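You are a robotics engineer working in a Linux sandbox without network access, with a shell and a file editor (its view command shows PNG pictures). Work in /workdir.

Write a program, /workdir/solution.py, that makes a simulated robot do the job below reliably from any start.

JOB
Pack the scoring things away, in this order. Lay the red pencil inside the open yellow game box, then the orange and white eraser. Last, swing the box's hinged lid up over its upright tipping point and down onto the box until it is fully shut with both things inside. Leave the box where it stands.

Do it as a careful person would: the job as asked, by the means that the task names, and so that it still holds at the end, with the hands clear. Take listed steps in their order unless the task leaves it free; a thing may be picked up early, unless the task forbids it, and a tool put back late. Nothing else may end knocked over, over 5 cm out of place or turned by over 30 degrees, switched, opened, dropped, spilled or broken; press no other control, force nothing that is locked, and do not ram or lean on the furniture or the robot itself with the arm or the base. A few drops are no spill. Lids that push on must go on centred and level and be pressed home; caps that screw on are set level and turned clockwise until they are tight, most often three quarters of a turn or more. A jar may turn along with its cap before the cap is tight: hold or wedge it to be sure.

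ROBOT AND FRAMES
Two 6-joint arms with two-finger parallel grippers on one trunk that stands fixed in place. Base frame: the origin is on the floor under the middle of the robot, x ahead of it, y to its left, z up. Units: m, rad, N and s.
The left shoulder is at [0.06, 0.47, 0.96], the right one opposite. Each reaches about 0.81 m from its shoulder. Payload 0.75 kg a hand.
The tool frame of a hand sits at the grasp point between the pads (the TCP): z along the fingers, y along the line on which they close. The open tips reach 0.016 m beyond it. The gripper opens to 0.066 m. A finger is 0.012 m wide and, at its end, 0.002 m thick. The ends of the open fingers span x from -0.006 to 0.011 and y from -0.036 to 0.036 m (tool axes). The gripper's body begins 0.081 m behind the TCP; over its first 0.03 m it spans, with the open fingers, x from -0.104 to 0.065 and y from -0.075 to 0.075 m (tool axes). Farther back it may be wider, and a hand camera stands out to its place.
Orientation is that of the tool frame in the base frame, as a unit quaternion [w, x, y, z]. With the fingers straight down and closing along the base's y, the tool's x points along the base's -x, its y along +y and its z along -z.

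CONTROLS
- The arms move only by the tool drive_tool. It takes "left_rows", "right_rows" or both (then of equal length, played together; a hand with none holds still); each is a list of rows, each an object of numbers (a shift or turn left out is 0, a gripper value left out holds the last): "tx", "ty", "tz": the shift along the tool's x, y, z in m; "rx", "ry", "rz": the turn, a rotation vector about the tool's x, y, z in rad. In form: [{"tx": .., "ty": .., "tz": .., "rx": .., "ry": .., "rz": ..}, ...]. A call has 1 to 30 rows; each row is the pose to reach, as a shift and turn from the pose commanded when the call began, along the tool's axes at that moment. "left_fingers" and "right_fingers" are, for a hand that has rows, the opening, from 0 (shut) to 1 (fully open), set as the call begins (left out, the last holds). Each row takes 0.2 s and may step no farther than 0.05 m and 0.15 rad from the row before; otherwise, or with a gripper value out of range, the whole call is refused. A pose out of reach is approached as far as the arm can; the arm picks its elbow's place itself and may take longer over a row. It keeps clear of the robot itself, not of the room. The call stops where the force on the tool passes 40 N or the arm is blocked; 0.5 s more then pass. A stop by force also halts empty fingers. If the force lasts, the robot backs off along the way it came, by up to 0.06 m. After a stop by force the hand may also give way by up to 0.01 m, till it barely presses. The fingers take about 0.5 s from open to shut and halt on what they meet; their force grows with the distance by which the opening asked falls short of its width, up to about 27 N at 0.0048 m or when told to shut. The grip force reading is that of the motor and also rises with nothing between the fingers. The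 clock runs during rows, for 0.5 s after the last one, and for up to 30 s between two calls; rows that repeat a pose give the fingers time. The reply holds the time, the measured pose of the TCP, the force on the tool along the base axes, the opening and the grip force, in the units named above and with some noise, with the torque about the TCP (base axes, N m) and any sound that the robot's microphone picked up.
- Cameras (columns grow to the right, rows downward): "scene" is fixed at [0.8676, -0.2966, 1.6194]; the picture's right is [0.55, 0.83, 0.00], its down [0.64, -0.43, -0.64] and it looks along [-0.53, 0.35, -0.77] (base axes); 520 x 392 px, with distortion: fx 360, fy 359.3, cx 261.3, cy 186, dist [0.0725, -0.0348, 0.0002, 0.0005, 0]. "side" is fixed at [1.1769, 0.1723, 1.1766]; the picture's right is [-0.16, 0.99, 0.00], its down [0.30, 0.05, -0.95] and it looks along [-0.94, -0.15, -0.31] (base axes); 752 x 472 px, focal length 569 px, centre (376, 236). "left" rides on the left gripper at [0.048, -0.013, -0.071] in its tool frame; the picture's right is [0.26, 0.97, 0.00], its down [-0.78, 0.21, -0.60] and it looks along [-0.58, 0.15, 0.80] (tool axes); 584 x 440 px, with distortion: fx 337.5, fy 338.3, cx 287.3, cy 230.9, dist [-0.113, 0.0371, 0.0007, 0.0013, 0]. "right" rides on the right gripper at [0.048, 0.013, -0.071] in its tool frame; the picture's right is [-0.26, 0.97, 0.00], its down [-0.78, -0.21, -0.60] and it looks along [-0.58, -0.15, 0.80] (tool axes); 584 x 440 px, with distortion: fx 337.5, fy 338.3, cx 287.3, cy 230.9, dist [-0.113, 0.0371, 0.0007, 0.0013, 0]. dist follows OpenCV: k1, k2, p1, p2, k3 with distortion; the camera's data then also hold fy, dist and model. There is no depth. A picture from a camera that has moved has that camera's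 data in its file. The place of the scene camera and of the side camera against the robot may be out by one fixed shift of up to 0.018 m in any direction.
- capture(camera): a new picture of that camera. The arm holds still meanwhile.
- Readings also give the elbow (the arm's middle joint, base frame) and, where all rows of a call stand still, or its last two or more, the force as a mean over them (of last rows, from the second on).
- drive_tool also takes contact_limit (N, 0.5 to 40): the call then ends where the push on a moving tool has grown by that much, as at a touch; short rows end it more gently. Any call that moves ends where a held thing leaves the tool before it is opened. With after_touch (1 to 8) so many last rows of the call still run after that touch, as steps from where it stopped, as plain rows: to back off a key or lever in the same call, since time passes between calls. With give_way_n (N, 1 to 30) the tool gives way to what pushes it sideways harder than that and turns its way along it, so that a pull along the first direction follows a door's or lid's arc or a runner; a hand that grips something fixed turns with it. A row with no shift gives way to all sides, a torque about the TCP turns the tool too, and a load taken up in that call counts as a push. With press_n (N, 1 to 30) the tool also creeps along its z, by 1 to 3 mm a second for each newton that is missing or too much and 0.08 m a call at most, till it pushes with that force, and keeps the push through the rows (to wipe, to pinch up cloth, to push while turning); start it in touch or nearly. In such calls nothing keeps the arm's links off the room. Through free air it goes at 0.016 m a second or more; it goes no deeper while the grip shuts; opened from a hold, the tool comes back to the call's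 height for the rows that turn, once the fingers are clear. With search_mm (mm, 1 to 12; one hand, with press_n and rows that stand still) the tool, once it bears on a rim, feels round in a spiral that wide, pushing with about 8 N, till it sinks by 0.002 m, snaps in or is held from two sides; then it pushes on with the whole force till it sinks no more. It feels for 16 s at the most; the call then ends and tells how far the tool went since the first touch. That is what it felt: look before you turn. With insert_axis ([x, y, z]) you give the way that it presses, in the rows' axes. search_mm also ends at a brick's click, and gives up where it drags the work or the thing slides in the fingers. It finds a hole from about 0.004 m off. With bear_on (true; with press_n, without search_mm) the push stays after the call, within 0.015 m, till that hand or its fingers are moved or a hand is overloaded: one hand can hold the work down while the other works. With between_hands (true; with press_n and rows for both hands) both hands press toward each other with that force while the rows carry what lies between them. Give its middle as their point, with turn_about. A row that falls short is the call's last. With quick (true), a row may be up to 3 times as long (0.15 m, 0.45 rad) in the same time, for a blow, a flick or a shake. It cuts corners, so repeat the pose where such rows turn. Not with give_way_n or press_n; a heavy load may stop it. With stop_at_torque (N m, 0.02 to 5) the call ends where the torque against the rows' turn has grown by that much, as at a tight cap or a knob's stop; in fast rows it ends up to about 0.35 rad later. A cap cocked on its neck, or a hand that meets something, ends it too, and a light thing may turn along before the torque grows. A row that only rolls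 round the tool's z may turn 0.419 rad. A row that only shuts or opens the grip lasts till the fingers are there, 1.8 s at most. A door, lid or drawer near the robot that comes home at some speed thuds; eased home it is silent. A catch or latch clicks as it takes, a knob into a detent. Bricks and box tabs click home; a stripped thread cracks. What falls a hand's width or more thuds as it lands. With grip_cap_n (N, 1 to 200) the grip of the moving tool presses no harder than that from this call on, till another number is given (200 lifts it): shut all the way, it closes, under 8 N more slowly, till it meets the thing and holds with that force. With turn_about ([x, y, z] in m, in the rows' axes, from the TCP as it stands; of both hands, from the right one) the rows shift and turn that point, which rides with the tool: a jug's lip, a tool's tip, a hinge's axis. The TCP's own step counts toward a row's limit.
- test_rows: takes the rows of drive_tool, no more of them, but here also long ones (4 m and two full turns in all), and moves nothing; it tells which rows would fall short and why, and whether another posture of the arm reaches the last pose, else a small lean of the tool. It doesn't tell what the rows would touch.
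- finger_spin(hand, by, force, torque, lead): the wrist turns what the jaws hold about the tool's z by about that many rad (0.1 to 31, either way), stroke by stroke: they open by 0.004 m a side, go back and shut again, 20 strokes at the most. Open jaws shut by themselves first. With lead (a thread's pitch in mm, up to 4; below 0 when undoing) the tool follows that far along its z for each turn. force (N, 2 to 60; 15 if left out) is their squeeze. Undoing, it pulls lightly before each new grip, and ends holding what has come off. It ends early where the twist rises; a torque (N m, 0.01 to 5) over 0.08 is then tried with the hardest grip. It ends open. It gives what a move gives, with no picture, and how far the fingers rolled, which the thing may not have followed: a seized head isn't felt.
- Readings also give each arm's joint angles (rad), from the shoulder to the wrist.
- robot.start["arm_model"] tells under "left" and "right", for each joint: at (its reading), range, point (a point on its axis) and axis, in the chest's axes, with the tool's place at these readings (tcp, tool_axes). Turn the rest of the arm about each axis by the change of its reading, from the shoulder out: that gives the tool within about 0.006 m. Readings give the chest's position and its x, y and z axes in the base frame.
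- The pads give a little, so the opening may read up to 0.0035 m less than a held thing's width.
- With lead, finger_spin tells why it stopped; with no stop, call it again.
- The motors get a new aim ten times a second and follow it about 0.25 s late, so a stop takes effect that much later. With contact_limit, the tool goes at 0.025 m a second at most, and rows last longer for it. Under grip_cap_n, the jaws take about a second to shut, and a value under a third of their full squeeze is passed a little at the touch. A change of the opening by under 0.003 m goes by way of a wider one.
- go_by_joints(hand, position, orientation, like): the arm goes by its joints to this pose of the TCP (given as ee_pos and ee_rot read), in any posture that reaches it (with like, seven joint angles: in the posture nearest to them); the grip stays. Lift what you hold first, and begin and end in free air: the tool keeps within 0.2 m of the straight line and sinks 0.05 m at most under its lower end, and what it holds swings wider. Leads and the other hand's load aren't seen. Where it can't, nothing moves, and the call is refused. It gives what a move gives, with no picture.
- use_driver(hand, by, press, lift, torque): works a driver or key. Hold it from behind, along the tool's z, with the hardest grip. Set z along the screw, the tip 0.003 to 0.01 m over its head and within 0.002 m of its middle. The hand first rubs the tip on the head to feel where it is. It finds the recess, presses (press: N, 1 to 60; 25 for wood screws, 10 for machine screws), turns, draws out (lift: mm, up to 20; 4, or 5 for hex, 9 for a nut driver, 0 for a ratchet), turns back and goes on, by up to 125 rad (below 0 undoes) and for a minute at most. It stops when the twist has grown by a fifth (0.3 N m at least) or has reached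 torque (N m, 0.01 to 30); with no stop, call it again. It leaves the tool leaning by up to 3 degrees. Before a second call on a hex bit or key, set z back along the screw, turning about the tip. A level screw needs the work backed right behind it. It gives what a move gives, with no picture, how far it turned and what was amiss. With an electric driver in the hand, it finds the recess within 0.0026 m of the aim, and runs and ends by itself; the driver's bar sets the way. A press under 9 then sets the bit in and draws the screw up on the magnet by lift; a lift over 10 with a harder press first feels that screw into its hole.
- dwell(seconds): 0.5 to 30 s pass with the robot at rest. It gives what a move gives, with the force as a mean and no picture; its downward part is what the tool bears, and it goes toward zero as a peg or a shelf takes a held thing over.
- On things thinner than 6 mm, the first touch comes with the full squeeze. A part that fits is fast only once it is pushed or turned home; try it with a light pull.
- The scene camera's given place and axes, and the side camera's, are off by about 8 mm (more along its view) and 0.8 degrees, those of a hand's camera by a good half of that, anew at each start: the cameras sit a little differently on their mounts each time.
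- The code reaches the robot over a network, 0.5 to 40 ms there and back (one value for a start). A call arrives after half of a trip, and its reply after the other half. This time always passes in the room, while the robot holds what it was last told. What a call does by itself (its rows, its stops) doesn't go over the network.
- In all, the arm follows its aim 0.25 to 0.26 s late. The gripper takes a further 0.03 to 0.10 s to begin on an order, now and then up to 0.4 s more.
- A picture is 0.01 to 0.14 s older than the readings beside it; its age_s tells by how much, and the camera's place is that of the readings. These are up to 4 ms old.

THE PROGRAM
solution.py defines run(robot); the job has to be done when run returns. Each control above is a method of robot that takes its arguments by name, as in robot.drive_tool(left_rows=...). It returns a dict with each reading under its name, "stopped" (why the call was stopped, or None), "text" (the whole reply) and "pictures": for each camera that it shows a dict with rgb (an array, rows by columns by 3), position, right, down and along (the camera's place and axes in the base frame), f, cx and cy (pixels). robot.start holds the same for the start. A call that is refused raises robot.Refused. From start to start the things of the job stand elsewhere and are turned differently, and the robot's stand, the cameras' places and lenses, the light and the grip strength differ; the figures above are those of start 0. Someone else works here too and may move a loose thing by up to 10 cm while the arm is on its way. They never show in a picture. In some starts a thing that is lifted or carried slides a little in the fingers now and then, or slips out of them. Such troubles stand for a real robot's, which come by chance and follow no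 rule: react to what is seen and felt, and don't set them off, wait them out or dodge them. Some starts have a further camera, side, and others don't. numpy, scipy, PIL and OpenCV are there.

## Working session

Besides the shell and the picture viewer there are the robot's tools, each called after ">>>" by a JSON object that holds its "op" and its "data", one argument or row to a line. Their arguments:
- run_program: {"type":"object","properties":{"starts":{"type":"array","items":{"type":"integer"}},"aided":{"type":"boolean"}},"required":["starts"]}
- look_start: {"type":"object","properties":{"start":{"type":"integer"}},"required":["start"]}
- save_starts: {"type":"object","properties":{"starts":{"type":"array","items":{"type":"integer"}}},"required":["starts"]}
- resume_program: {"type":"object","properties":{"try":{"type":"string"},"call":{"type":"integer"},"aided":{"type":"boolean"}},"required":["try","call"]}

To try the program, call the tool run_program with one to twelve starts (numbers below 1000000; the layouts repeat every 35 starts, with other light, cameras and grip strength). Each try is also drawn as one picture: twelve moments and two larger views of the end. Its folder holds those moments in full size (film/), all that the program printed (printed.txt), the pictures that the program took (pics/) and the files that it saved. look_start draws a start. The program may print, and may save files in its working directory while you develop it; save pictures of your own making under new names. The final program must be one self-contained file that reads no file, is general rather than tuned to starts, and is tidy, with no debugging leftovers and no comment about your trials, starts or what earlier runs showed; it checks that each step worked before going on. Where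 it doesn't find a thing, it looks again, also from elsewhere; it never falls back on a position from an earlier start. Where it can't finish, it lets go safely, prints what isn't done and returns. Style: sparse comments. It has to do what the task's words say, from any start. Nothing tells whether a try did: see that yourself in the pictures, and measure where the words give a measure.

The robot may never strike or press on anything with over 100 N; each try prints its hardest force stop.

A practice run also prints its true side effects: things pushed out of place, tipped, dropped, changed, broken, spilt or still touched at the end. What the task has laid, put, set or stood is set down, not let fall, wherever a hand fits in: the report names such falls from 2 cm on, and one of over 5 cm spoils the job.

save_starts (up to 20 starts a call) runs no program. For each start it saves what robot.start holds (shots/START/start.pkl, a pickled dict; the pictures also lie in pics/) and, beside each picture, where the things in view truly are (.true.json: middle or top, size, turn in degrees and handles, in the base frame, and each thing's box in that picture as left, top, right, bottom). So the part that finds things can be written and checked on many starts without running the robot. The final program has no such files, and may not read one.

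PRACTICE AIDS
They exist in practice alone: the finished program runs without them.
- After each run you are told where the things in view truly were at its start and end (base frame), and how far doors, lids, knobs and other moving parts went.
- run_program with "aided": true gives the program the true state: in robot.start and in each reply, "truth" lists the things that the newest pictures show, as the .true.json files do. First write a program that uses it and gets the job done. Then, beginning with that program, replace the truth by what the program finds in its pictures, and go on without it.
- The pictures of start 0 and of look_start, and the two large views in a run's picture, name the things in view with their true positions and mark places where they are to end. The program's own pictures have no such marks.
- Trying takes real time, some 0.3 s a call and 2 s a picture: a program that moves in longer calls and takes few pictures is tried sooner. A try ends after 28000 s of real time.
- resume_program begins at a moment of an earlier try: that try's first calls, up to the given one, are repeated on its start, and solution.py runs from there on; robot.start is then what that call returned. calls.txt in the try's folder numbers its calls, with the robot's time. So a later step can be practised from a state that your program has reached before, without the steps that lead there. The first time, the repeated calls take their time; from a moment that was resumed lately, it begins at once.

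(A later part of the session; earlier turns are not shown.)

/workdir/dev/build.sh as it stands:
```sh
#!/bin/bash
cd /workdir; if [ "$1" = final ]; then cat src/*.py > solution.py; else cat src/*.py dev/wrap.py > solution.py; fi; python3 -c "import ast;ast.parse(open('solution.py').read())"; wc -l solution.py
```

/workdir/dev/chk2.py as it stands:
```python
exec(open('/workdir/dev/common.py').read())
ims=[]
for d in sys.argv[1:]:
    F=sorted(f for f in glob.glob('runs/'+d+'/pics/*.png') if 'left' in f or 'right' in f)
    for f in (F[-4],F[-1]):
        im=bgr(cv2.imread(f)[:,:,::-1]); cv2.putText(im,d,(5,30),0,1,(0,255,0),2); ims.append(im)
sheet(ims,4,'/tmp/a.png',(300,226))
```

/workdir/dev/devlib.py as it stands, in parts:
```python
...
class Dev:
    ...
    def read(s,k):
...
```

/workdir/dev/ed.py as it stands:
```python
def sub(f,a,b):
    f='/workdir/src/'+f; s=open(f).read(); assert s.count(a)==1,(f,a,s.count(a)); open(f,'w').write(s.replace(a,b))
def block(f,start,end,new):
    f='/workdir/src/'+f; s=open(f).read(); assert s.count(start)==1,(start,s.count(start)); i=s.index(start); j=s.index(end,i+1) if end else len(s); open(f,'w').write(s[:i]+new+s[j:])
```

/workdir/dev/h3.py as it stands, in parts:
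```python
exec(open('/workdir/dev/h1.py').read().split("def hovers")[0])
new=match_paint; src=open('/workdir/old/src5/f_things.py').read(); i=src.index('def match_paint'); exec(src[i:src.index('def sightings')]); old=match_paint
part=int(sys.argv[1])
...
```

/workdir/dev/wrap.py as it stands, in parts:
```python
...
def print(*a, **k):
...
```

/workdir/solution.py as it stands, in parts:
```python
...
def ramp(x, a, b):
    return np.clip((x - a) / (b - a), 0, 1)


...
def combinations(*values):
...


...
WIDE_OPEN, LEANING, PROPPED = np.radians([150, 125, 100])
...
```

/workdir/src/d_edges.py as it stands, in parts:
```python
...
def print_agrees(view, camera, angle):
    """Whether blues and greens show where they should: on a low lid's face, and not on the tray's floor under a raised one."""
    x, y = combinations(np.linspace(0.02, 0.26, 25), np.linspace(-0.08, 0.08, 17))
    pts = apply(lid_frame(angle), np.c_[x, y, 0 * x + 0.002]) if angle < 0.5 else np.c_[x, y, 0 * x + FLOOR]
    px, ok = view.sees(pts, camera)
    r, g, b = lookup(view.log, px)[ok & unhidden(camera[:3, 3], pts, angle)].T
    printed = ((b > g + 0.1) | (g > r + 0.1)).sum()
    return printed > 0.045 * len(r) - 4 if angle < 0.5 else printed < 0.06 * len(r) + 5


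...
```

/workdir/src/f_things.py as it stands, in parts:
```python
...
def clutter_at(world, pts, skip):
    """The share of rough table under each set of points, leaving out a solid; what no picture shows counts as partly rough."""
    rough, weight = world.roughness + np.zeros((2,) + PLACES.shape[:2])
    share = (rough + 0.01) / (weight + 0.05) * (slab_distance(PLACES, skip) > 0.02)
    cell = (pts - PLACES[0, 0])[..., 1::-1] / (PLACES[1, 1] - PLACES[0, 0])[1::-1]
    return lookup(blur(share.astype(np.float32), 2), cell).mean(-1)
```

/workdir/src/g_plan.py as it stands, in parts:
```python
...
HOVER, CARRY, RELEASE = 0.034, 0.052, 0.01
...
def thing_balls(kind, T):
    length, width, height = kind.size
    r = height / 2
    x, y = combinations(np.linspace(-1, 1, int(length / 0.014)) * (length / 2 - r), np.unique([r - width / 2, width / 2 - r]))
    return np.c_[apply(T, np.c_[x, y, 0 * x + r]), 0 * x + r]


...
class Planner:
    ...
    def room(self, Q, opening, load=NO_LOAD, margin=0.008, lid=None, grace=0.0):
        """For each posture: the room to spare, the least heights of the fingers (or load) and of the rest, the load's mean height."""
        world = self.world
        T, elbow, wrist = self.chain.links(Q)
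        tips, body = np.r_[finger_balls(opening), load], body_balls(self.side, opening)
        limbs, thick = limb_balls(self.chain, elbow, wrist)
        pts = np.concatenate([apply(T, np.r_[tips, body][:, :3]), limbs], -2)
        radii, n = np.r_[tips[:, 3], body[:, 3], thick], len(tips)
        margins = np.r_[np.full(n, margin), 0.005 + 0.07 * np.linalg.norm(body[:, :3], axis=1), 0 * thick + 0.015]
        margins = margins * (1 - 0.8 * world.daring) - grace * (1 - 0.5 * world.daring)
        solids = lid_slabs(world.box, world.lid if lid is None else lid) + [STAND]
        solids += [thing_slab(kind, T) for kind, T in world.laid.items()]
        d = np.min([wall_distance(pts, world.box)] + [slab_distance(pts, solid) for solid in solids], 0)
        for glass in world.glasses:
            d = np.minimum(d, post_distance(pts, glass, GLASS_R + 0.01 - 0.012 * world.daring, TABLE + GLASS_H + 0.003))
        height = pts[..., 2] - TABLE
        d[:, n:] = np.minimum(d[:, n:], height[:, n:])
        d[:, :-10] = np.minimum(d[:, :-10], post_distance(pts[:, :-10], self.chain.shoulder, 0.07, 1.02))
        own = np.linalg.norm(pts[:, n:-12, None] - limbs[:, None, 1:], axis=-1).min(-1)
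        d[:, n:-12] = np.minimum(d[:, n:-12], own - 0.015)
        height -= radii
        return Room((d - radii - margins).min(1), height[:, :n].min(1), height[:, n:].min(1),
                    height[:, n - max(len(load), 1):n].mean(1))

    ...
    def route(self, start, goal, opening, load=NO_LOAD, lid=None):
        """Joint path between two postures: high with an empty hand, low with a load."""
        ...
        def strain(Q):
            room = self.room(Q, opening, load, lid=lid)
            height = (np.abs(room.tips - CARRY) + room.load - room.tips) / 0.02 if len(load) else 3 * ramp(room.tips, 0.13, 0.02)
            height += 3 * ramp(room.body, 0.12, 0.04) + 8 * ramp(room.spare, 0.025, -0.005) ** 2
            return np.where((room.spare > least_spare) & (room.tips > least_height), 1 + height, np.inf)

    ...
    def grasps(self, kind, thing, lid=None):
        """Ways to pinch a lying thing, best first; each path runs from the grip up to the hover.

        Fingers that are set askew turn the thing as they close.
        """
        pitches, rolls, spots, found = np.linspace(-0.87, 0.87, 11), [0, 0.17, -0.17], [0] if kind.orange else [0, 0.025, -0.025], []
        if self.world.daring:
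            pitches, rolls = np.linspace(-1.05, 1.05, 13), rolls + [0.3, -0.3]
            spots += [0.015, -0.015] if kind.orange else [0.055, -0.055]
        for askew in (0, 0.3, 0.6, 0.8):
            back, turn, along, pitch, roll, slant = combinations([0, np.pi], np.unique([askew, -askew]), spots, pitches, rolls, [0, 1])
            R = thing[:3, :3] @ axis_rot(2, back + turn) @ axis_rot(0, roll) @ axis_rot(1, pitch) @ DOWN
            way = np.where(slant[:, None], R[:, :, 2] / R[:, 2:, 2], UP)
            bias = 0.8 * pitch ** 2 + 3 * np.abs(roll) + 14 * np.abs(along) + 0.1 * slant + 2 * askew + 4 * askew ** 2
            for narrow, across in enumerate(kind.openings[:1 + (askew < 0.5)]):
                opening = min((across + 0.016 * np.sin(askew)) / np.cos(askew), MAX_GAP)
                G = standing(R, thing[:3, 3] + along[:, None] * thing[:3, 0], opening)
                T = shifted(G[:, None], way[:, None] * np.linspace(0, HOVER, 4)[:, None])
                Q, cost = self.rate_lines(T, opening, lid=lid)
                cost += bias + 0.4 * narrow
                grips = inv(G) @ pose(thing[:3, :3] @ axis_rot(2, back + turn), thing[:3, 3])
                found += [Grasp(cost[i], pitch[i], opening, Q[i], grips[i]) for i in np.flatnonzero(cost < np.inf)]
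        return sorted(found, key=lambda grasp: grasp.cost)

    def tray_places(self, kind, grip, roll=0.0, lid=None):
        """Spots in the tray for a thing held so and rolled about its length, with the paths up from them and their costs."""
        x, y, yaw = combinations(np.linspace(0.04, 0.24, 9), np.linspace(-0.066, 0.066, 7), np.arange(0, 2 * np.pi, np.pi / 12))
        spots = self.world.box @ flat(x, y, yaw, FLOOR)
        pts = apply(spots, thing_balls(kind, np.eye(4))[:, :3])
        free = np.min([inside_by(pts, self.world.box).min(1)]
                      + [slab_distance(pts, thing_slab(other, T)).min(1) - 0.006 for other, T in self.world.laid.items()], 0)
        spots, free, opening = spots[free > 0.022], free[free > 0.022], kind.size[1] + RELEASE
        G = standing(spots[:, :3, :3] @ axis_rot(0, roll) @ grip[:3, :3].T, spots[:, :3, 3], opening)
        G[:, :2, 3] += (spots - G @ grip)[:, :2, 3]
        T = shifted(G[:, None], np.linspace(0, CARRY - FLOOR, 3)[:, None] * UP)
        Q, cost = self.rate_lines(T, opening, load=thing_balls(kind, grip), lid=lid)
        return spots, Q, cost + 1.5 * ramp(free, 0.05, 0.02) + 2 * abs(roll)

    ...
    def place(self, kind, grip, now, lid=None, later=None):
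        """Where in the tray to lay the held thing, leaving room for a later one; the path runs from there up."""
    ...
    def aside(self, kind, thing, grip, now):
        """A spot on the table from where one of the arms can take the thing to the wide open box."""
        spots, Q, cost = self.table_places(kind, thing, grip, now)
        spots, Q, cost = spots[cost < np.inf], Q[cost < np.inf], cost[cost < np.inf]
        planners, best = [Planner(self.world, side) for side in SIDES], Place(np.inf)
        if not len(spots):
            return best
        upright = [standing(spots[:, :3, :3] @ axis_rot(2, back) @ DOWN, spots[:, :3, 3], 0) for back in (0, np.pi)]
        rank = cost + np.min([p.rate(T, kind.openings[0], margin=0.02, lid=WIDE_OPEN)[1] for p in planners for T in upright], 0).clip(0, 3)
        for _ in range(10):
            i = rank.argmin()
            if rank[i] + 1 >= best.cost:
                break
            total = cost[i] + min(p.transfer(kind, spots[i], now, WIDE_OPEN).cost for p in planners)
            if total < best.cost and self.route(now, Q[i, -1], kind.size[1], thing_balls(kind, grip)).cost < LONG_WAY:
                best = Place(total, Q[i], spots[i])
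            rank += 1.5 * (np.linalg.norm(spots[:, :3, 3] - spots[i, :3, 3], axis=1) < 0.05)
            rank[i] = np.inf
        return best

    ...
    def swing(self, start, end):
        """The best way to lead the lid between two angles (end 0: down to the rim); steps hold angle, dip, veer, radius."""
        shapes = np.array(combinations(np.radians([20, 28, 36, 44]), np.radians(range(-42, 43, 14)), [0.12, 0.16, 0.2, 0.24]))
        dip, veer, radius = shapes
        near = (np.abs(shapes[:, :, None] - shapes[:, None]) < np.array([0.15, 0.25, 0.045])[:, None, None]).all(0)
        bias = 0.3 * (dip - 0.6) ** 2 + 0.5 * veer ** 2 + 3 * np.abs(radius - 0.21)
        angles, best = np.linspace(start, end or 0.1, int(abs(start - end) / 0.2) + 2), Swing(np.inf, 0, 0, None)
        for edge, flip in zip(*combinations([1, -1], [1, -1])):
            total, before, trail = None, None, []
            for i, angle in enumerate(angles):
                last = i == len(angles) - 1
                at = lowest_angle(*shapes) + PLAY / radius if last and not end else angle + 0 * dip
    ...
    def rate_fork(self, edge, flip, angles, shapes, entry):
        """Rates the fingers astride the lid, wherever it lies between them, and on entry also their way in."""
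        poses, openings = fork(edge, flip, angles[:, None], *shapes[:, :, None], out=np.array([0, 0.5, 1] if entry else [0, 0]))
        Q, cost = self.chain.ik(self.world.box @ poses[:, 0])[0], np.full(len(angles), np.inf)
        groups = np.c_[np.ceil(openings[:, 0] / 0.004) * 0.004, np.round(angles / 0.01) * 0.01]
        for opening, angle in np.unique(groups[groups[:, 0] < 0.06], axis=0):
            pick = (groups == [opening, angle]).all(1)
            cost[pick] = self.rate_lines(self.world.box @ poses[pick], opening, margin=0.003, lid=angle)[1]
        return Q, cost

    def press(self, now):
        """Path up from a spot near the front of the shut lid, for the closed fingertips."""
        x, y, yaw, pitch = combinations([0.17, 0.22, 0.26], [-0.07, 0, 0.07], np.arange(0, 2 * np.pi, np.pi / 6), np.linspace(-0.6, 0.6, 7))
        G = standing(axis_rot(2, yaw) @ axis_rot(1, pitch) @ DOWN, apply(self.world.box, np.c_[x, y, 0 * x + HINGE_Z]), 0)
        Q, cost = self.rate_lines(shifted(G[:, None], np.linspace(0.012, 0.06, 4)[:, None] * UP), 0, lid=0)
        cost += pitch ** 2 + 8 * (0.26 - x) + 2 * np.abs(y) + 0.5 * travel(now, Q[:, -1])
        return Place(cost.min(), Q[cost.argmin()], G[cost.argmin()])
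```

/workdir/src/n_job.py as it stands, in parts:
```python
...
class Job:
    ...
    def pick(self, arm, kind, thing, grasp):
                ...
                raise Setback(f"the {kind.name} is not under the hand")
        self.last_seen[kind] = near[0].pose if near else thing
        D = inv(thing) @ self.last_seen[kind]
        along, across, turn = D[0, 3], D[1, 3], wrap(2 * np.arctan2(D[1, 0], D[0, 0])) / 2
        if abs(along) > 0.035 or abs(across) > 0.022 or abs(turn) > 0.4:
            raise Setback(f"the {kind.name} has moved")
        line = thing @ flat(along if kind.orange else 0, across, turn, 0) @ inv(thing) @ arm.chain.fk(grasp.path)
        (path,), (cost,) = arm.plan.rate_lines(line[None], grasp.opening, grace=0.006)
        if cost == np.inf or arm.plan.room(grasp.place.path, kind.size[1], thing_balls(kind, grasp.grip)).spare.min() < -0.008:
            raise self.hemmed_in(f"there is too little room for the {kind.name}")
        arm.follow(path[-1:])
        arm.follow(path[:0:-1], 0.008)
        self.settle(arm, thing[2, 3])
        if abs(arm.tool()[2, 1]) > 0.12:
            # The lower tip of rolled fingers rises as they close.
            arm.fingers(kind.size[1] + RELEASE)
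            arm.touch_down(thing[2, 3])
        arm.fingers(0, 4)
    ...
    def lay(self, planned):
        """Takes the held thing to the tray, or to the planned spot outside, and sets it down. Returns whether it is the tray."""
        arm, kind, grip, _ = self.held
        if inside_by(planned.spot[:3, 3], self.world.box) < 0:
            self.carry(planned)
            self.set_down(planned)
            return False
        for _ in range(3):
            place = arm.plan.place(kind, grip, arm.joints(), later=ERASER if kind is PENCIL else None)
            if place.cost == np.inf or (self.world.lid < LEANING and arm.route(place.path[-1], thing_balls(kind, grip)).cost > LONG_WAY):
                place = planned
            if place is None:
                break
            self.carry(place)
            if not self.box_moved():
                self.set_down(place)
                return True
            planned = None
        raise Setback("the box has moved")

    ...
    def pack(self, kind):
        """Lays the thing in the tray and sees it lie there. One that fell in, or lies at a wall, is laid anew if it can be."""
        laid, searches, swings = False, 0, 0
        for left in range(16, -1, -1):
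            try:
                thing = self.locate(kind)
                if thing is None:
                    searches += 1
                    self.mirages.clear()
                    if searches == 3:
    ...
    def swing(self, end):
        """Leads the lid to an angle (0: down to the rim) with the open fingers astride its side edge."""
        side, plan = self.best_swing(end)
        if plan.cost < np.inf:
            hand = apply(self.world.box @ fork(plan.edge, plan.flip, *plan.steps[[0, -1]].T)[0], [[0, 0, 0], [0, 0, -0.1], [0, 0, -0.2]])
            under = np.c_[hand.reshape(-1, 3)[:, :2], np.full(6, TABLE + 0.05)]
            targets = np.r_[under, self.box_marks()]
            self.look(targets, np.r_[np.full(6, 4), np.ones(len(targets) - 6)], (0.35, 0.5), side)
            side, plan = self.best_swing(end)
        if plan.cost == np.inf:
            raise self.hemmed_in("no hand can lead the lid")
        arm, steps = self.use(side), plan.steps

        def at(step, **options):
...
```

```bash
cd /workdir; cp solution.py /tmp/before.py; python3 - <<'E'
exec(open('dev/ed.py').read())
sub('d_edges.py','''"""Whether blues and greens show where they should: on a low lid's face, and not on the tray's floor under a raised one."""''','''"""Whether blues and greens show on a low lid's face, and not on the tray's floor under a raised one."""''')
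sub('f_things.py','''"""The share of rough table under each set of points, leaving out a solid; what no picture shows counts as partly rough."""''','''"""The share of rough table under each set of points, leaving out a solid; unseen parts count as partly rough."""''')
sub('g_plan.py','''(length / 2 - r), np.unique(''','''(length / 2 - r),
                        np.unique(''')
sub('g_plan.py','''"""For each posture: the room to spare, the least heights of the fingers (or load) and of the rest, the load's mean height."""''','''"""For each posture: spare room, least heights of the fingers (or load) and the rest, the load's mean height."""''')
sub('g_plan.py','''            height = (np.abs(room.tips - CARRY) + room.load - room.tips) / 0.02 if len(load) else 3 * ramp(room.tips, 0.13, 0.02)
''','''            height = ((np.abs(room.tips - CARRY) + room.load - room.tips) / 0.02 if len(load)
                      else 3 * ramp(room.tips, 0.13, 0.02))
''')
sub('g_plan.py','''combinations([0, np.pi], np.unique([askew, -askew]), spots''','''combinations(
                [0, np.pi], np.unique([askew, -askew]), spots''')
sub('g_plan.py','''np.linspace(-0.066, 0.066, 7), np.arange''','''np.linspace(-0.066, 0.066, 7),
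                                 np.arange''')
sub('g_plan.py','''lid=WIDE_OPEN)[1] for p in planners''','''lid=WIDE_OPEN)[1]
                              for p in planners''')
sub('g_plan.py','''np.radians(range(-42, 43, 14)), [0.12''','''np.radians(range(-42, 43, 14)),
                                       [0.12''')
sub('g_plan.py','''*shapes[:, :, None], out=np.array(''','''*shapes[:, :, None],
                               out=np.array(''')
sub('g_plan.py','''np.arange(0, 2 * np.pi, np.pi / 6), np.linspace(-0.6, 0.6, 7))''','''np.arange(0, 2 * np.pi, np.pi / 6),
                                        np.linspace(-0.6, 0.6, 7))''')
sub('n_job.py','''arm.plan.room(grasp.place.path, kind.size[1], thing_balls''','''arm.plan.room(grasp.place.path, kind.size[1],
                                           thing_balls''')
sub('n_job.py','''"""Takes the held thing to the tray, or to the planned spot outside, and sets it down. Returns whether it is the tray."""''','''"""Sets the held thing down in the tray, or at the planned spot outside. Returns whether it is the tray."""''')
sub('n_job.py','''(self.world.lid < LEANING and arm.route(''','''(self.world.lid < LEANING
                                        and arm.route(''')
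sub('n_job.py','''"""Lays the thing in the tray and sees it lie there. One that fell in, or lies at a wall, is laid anew if it can be."""''','''"""Lays the thing in the tray and sees it lie there. One that fell in, or lies at a wall, is laid anew."""''')
sub('n_job.py','''*plan.steps[[0, -1]].T)[0], [[0, 0, 0]''','''*plan.steps[[0, -1]].T)[0],
                         [[0, 0, 0]''')
E
dev/build.sh final; python3 - <<'E'
import ast,re
def bare(f):
    t=ast.parse(open(f).read())
    for n in ast.walk(t):
        if isinstance(n,(ast.FunctionDef,ast.ClassDef)) and ast.get_docstring(n): n.body[0].value.value=''
    return ast.dump(t)
print('same code',bare('/tmp/before.py')==bare('solution.py'))
s=open('solution.py').read(); t=ast.parse(s)
names={n.name for n in ast.walk(t) if isinstance(n,(ast.FunctionDef,ast.ClassDef))}|{x.id for n in t.body if isinstance(n,ast.Assign) for x in ast.walk(n.targets[0]) if isinstance(x,ast.Name)}
print('unused',[n for n in names if len(re.findall(r'\b'+n+r'\b',s))<2])
E
grep -n "^\s*#" solution.py | cut -c1-150
```

```text
1659 solution.py
same code True
unused ['run']
110:        # A straight elbow or wrist is singular.
224:# The box's frame lies on the table under the middle of the hinge, x toward the front wall.
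477:        # Daring rises from 0 to 1 while a step finds no room: margins shrink, and faint signs of a glass count for less.
485:            # Over the table, the fingertips lie within some millimetres of their reading.
573:# size is the whole thing, with room for its uneven ends; paint is its red or orange part.
635:        # In the hand's own shadow, orange turns to brown.
640:        # Glare on the lacquer thins its red.
647:    # Printed things have other colours close by; so has the hand's own shadow.
657:        # From close by, an unbroken red ridge is the pencil even where it lies on print.
999:        # However the table's edge runs, a spot lies no nearer to it than the origin or the box, whose rim may overhang.
1214:            # The joints' friction alone can stall the hand and read as this much.
1412:            # What farther looks keep showing in one place is worth a pinch.
1429:            # The lower tip of rolled fingers rises as they close.
```

>>> {"op": "run_program", "data": {
  "starts": [287,293,300,312,313,316,284,285,286,288,289,290]
}}

```text
start 287: the program ran to its end; ended at 412 s after 212 calls; force stops 0; side effects: none; picture: runs/031_start287/film.png
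truly, at the start (base frame, m): pencil middle [0.319, -0.337, 0.744], turned -59.0 degrees; game box top [0.445, 0.021, 0.743], turned 32.0 degrees; eraser middle [0.32, 0.265, 0.746], turned -1.0 degrees; game box lid middle [0.303, 0.246, 0.85], turned to 150.0 degrees (shut 0.0, open 150.0)
truly, at the end (base frame, m): pencil middle [0.413, -0.013, 0.748], turned -56.0 degrees; game box top [0.456, 0.021, 0.743], turned 33.0 degrees; eraser middle [0.452, 0.061, 0.75], turned -57.0 degrees; game box lid middle [0.459, 0.016, 0.777], turned to -0.0 degrees (shut 0.0, open 150.0); yellow-backed silver whale card middle [0.353, -0.647, 0.746]; yellow-backed red crane card middle [0.352, -0.648, 0.745]; yellow-backed speckled hen card middle [0.351, -0.65, 0.744]; yellow-backed starfish card middle [0.356, -0.653, 0.742]; yellow-backed dark blue hen card middle [0.355, -0.654, 0.741]
truly, parts that move: game box lid turns from 0 (shut) to 150 (open) degrees: 150 at the start, -0 to 150 on the way, -0 at the end; dial turns from 0 (shut) to 355 (open) degrees: 0 at the start, 0 to 0 on the way, 0 at the end
eraser: the eraser is not under the hand
eraser: there is too little room for the eraser

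start 293: the program ran to its end; ended at 357 s after 189 calls; force stops 0; side effects: none; picture: runs/031_start293/film.png
truly, at the start (base frame, m): pencil middle [0.306, -0.238, 0.744], turned -171.0 degrees; game box top [0.471, -0.045, 0.743], turned 149.0 degrees; eraser middle [0.556, 0.253, 0.746], turned -3.0 degrees; game box lid middle [0.333, -0.273, 0.85], turned to 150.0 degrees (shut 0.0, open 150.0)
truly, at the end (base frame, m): game box top [0.471, -0.05, 0.743], turned 151.0 degrees; game box lid middle [0.474, -0.045, 0.777], turned to -0.0 degrees (shut 0.0, open 150.0)
truly, parts that move: game box lid turns from 0 (shut) to 150 (open) degrees: 150 at the start, -0 to 150 on the way, -0 at the end; dial turns from 0 (shut) to 355 (open) degrees: 0 at the start, 0 to 0 on the way, 0 at the end

start 300: the program ran to its end; ended at 387 s after 193 calls; force stops 0; side effects: none; picture: runs/031_start300/film.png
truly, at the start (base frame, m): pencil middle [0.406, -0.28, 0.744], turned -171.0 degrees; game box top [0.519, 0.003, 0.743], turned 164.0 degrees; eraser middle [0.321, 0.268, 0.746], turned -23.0 degrees; game box lid middle [0.447, -0.253, 0.85], turned to 150.0 degrees (shut 0.0, open 150.0)
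truly, at the end (base frame, m): game box lid middle [0.528, 0.004, 0.777], turned to -0.0 degrees (shut 0.0, open 150.0); yellow-backed silver whale card middle [0.353, -0.547, 0.746]; yellow-backed speckled hen card middle [0.351, -0.55, 0.744]; yellow-backed starfish card middle [0.356, -0.553, 0.742]; yellow-backed turtle card middle [0.345, -0.551, 0.741]; yellow-backed dark blue hen card middle [0.355, -0.554, 0.741]; blue-backed golden carp card middle [0.354, -0.652, 0.746]; blue-backed green carp card middle [0.357, -0.648, 0.745]; blue-backed grey heron card middle [0.357, -0.644, 0.744]; blue-backed golden pheasant card middle [0.357, -0.653, 0.745]; blue-backed green snail card middle [0.355, -0.642, 0.742]; blue-backed brown snail card middle [0.357, -0.656, 0.744]; blue-backed red beetle card middle [0.355, -0.657, 0.743]; blue-backed yellow fish card middle [0.353, -0.659, 0.742]
truly, parts that move: game box lid turns from 0 (shut) to 150 (open) degrees: 150 at the start, -0 to 150 on the way, -0 at the end; dial turns from 0 (shut) to 355 (open) degrees: 0 at the start, 0 to 0 on the way, 0 at the end

start 312: the program ran to its end; ended at 448 s after 246 calls; force stops 0; side effects: none; picture: runs/031_start312/film.png
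truly, at the start (base frame, m): pencil middle [0.366, -0.363, 0.744], turned -28.0 degrees; game box top [0.463, -0.035, 0.743], turned 21.0 degrees; eraser middle [0.499, 0.209, 0.746], turned -165.0 degrees; game box lid middle [0.365, 0.213, 0.85], turned to 150.0 degrees (shut 0.0, open 150.0); game box middle [0.463, -0.035, 0.758], turned 21.0 degrees
truly, at the end (base frame, m): pencil middle [0.425, -0.061, 0.748], turned -68.0 degrees; game box top [0.473, -0.036, 0.743], turned 23.0 degrees; eraser middle [0.485, 0.015, 0.75], turned -36.0 degrees; game box lid middle [0.475, -0.041, 0.777], turned to -0.0 degrees (shut 0.0, open 150.0); yellow-backed silver whale card middle [0.353, -0.647, 0.746]; yellow-backed red crane card middle [0.352, -0.648, 0.745]; yellow-backed speckled hen card middle [0.351, -0.65, 0.744]; yellow-backed starfish card middle [0.356, -0.653, 0.742]; yellow-backed dark blue hen card middle [0.355, -0.654, 0.741]
truly, parts that move: game box lid turns from 0 (shut) to 150 (open) degrees: 150 at the start, -0 to 150 on the way, -0 at the end
eraser: the eraser is not under the hand
eraser: the eraser slipped out
stopped in row 1 (left hand): the held thing left the tool; the commanded pose is now the measured one

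start 313: the program ran to its end; ended at 388 s after 207 calls; force stops 0; side effects: none; picture: runs/031_start313/film.png
truly, at the start (base frame, m): pencil middle [0.49, -0.336, 0.744], turned -81.0 degrees; game box top [0.457, -0.031, 0.743], turned 13.0 degrees; eraser middle [0.407, 0.173, 0.746], turned 100.0 degrees; game box lid middle [0.395, 0.228, 0.85], turned to 150.0 degrees (shut 0.0, open 150.0)
truly, at the end (base frame, m): pencil middle [0.432, -0.041, 0.748], turned -77.0 degrees; game box top [0.469, -0.027, 0.743], turned 13.0 degrees; eraser middle [0.478, 0.033, 0.75], turned 102.0 degrees; game box lid middle [0.471, -0.033, 0.777], turned to -0.0 degrees (shut 0.0, open 150.0); yellow-backed silver whale card middle [0.353, -0.647, 0.746]; yellow-backed red crane card middle [0.352, -0.648, 0.745]; yellow-backed speckled hen card middle [0.351, -0.65, 0.744]; yellow-backed starfish card middle [0.356, -0.653, 0.742]; yellow-backed dark blue hen card middle [0.355, -0.654, 0.741]
truly, parts that move: game box lid turns from 0 (shut) to 150 (open) degrees: 150 at the start, -0 to 150 on the way, -0 at the end
pencil: the pencil is not under the hand

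start 316: the program ran to its end; ended at 207 s after 122 calls; force stops 0; side effects: none; picture: runs/031_start316/film.png
truly, at the start (base frame, m): pencil middle [0.339, -0.159, 0.744], turned 165.0 degrees; game box top [0.458, -0.041, 0.743], turned -139.0 degrees; eraser middle [0.571, 0.139, 0.746], turned 124.0 degrees; game box lid middle [0.632, -0.243, 0.85], turned to 150.0 degrees (shut 0.0, open 150.0)
truly, at the end (base frame, m): game box top [0.459, -0.038, 0.743], turned -140.0 degrees; game box lid middle [0.455, -0.033, 0.777], turned to -0.0 degrees (shut 0.0, open 150.0)
truly, parts that move: game box lid turns from 0 (shut) to 150 (open) degrees: 150 at the start, -0 to 150 on the way, -0 at the end; dial turns from 0 (shut) to 355 (open) degrees: 0 at the start, 0 to 0 on the way, 0 at the end

start 284: the program ran to its end; ended at 210 s after 123 calls; force stops 0; side effects: none; picture: runs/031_start284/film.png
truly, at the start (base frame, m): pencil middle [0.325, -0.351, 0.744], turned -161.0 degrees; game box top [0.387, 0.068, 0.743], turned -138.0 degrees; eraser middle [0.331, 0.286, 0.746], turned -162.0 degrees; game box lid middle [0.565, -0.13, 0.85], turned to 150.0 degrees (shut 0.0, open 150.0); game box middle [0.387, 0.068, 0.758], turned -138.0 degrees
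truly, at the end (base frame, m): game box top [0.393, 0.074, 0.743], turned -139.0 degrees; game box lid middle [0.389, 0.078, 0.777], turned to -0.0 degrees (shut 0.0, open 150.0); yellow-backed silver whale card middle [0.303, -0.596, 0.746]; yellow-backed red crane card middle [0.303, -0.598, 0.745]; yellow-backed golden moth card middle [0.301, -0.597, 0.744]; yellow-backed starfish card middle [0.307, -0.603, 0.742]; yellow-backed turtle card middle [0.296, -0.601, 0.741]; blue-backed golden carp card middle [0.305, -0.702, 0.746]; blue-backed golden pheasant card middle [0.307, -0.703, 0.745]
truly, parts that move: game box lid turns from 0 (shut) to 150 (open) degrees: 150 at the start, -0 to 150 on the way, -0 at the end; dial turns from 0 (shut) to 355 (open) degrees: 0 at the start, 0 to 0 on the way, 0 at the end

start 285: the program ran to its end; ended at 238 s after 132 calls; force stops 0; side effects: none; picture: runs/031_start285/film.png
truly, at the start (base frame, m): pencil middle [0.467, -0.171, 0.744], turned -52.0 degrees; game box top [0.498, 0.077, 0.743], turned 115.0 degrees; eraser middle [0.392, 0.316, 0.746], turned 143.0 degrees; game box lid middle [0.256, -0.034, 0.85], turned to 150.0 degrees (shut 0.0, open 150.0); yellow-backed silver whale card middle [0.353, -0.446, 0.746]; yellow-backed red crane card middle [0.353, -0.448, 0.745]; yellow-backed golden moth card middle [0.351, -0.447, 0.744]; yellow-backed speckled hen card middle [0.352, -0.45, 0.744]; yellow-backed night moth card middle [0.35, -0.447, 0.743]; yellow-backed sand crab card middle [0.348, -0.449, 0.742]; yellow-backed turtle card middle [0.346, -0.451, 0.741]; yellow-backed starfish card middle [0.357, -0.453, 0.742]; yellow-backed purple crab card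 middle [0.344, -0.449, 0.74]; yellow-backed dark blue hen card middle [0.356, -0.454, 0.741]; blue-backed golden carp card middle [0.355, -0.552, 0.746]; blue-backed green carp card middle [0.358, -0.548, 0.745]
truly, at the end (base frame, m): game box top [0.503, 0.072, 0.743], turned 115.0 degrees; game box lid middle [0.509, 0.075, 0.777], turned to -0.0 degrees (shut 0.0, open 150.0); blue-backed golden carp card middle [0.355, -0.552, 0.746]; blue-backed golden pheasant card middle [0.357, -0.553, 0.745]; blue-backed green carp card middle [0.358, -0.548, 0.745]; blue-backed brown snail card middle [0.358, -0.556, 0.744]; blue-backed grey heron card middle [0.358, -0.544, 0.744]; blue-backed green snail card middle [0.356, -0.542, 0.742]; yellow-backed silver whale card middle [0.353, -0.446, 0.746]; yellow-backed starfish card middle [0.357, -0.453, 0.742]
truly, parts that move: game box lid turns from 0 (shut) to 150 (open) degrees: 150 at the start, -0 to 150 on the way, -0 at the end; dial turns from 0 (shut) to 355 (open) degrees: 0 at the start, 0 to 0 on the way, 0 at the end

start 286: the program ran to its end; ended at 218 s after 127 calls; force stops 0; side effects: none; picture: runs/031_start286/film.png
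truly, at the start (base frame, m): pencil middle [0.518, -0.37, 0.744], turned 143.0 degrees; game box top [0.497, -0.161, 0.743], turned 95.0 degrees; eraser middle [0.437, 0.044, 0.746], turned 79.0 degrees; game box lid middle [0.232, -0.186, 0.85], turned to 150.0 degrees (shut 0.0, open 150.0)
truly, at the end (base frame, m): game box top [0.501, -0.156, 0.743], turned 96.0 degrees; eraser middle [0.567, -0.13, 0.75], turned 7.0 degrees; game box lid middle [0.507, -0.155, 0.777], turned to -0.0 degrees (shut 0.0, open 150.0)
truly, parts that move: game box lid turns from 0 (shut) to 150 (open) degrees: 150 at the start, -0 to 150 on the way, -0 at the end; dial turns from 0 (shut) to 355 (open) degrees: 0 at the start, 0 to 0 on the way, 0 at the end

start 288: the program ran to its end; ended at 214 s after 125 calls; force stops 0; side effects: none; picture: runs/031_start288/film.png
truly, at the start (base frame, m): pencil middle [0.532, -0.375, 0.744], turned 30.0 degrees; game box top [0.5, -0.108, 0.743], turned 80.0 degrees; eraser middle [0.544, 0.123, 0.746], turned 12.0 degrees; game box lid middle [0.238, -0.064, 0.85], turned to 150.0 degrees (shut 0.0, open 150.0)
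truly, at the end (base frame, m): game box top [0.508, -0.101, 0.743], turned 81.0 degrees; eraser middle [0.479, -0.054, 0.75], turned -10.0 degrees; game box lid middle [0.514, -0.102, 0.777], turned to -0.0 degrees (shut 0.0, open 150.0)
truly, parts that move: game box lid turns from 0 (shut) to 150 (open) degrees: 150 at the start, -0 to 150 on the way, -0 at the end; dial turns from 0 (shut) to 355 (open) degrees: 0 at the start, 0 to 0 on the way, 0 at the end

start 289: the program ran to its end; ended at 248 s after 146 calls; force stops 0; side effects: none; picture: runs/031_start289/film.png
truly, at the start (base frame, m): pencil middle [0.379, -0.306, 0.744], turned 46.0 degrees; game box top [0.466, -0.076, 0.743], turned 91.0 degrees; eraser middle [0.578, 0.203, 0.746], turned 67.0 degrees; game box lid middle [0.2, -0.082, 0.85], turned to 150.0 degrees (shut 0.0, open 150.0)
truly, at the end (base frame, m): pencil middle [0.467, -0.111, 0.748], turned -178.0 degrees; game box top [0.472, -0.072, 0.743], turned 92.0 degrees; eraser middle [0.432, -0.03, 0.75], turned 3.0 degrees; game box lid middle [0.478, -0.071, 0.777], turned to -0.0 degrees (shut 0.0, open 150.0); yellow-backed silver whale card middle [0.403, -0.597, 0.746]; yellow-backed red crane card middle [0.402, -0.598, 0.745]; yellow-backed golden moth card middle [0.4, -0.597, 0.744]; yellow-backed speckled hen card middle [0.401, -0.6, 0.744]; yellow-backed turtle card middle [0.395, -0.601, 0.741]; yellow-backed purple crab card middle [0.393, -0.599, 0.74]; yellow-backed starfish card middle [0.406, -0.603, 0.742]; yellow-backed dark blue hen card middle [0.405, -0.604, 0.741]; blue-backed grey heron card middle [0.407, -0.694, 0.744]; blue-backed golden carp card middle [0.404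, -0.702, 0.746]; blue-backed green snail card middle [0.405, -0.692, 0.742]; blue-backed green carp card middle [0.407, -0.698, 0.745]
truly, parts that move: game box lid turns from 0 (shut) to 150 (open) degrees: 150 at the start, -0 to 150 on the way, -0 at the end

start 290: the program ran to its end; ended at 258 s after 147 calls; force stops 0; side effects: none; picture: runs/031_start290/film.png
truly, at the start (base frame, m): pencil middle [0.325, -0.178, 0.744], turned -96.0 degrees; game box top [0.566, -0.034, 0.743], turned 162.0 degrees; eraser middle [0.677, 0.253, 0.746], turned -94.0 degrees; game box lid middle [0.481, -0.286, 0.85], turned to 150.0 degrees (shut 0.0, open 150.0)
truly, at the end (base frame, m): game box top [0.572, -0.037, 0.743], turned 161.0 degrees; game box lid middle [0.574, -0.031, 0.777], turned to -0.0 degrees (shut 0.0, open 150.0)
truly, parts that move: game box lid turns from 0 (shut) to 150 (open) degrees: 150 at the start, -0 to 150 on the way, -0 at the end; dial turns from 0 (shut) to 355 (open) degrees: 0 at the start, 0 to 0 on the way, 0 at the end
```

```bash
cd /workdir; cp solution.py old/solution_031.py; cmp solution.py runs/031_start290/solution.py && echo "solution.py is the file that ran"; python3 dev/chk2.py 031_start{293,300,316,284,285,286,288,290}
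```

```text
solution.py is the file that ran
```

View /tmp/a.png

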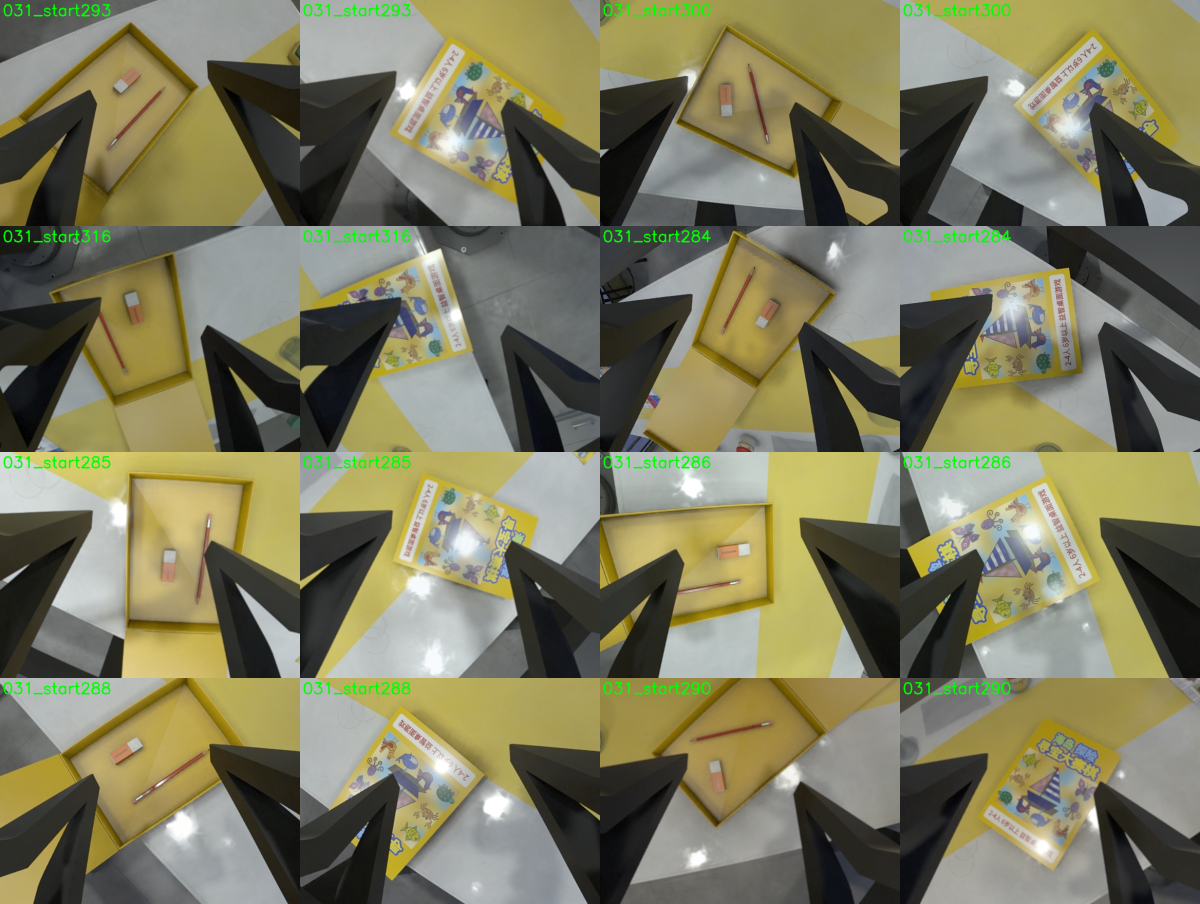

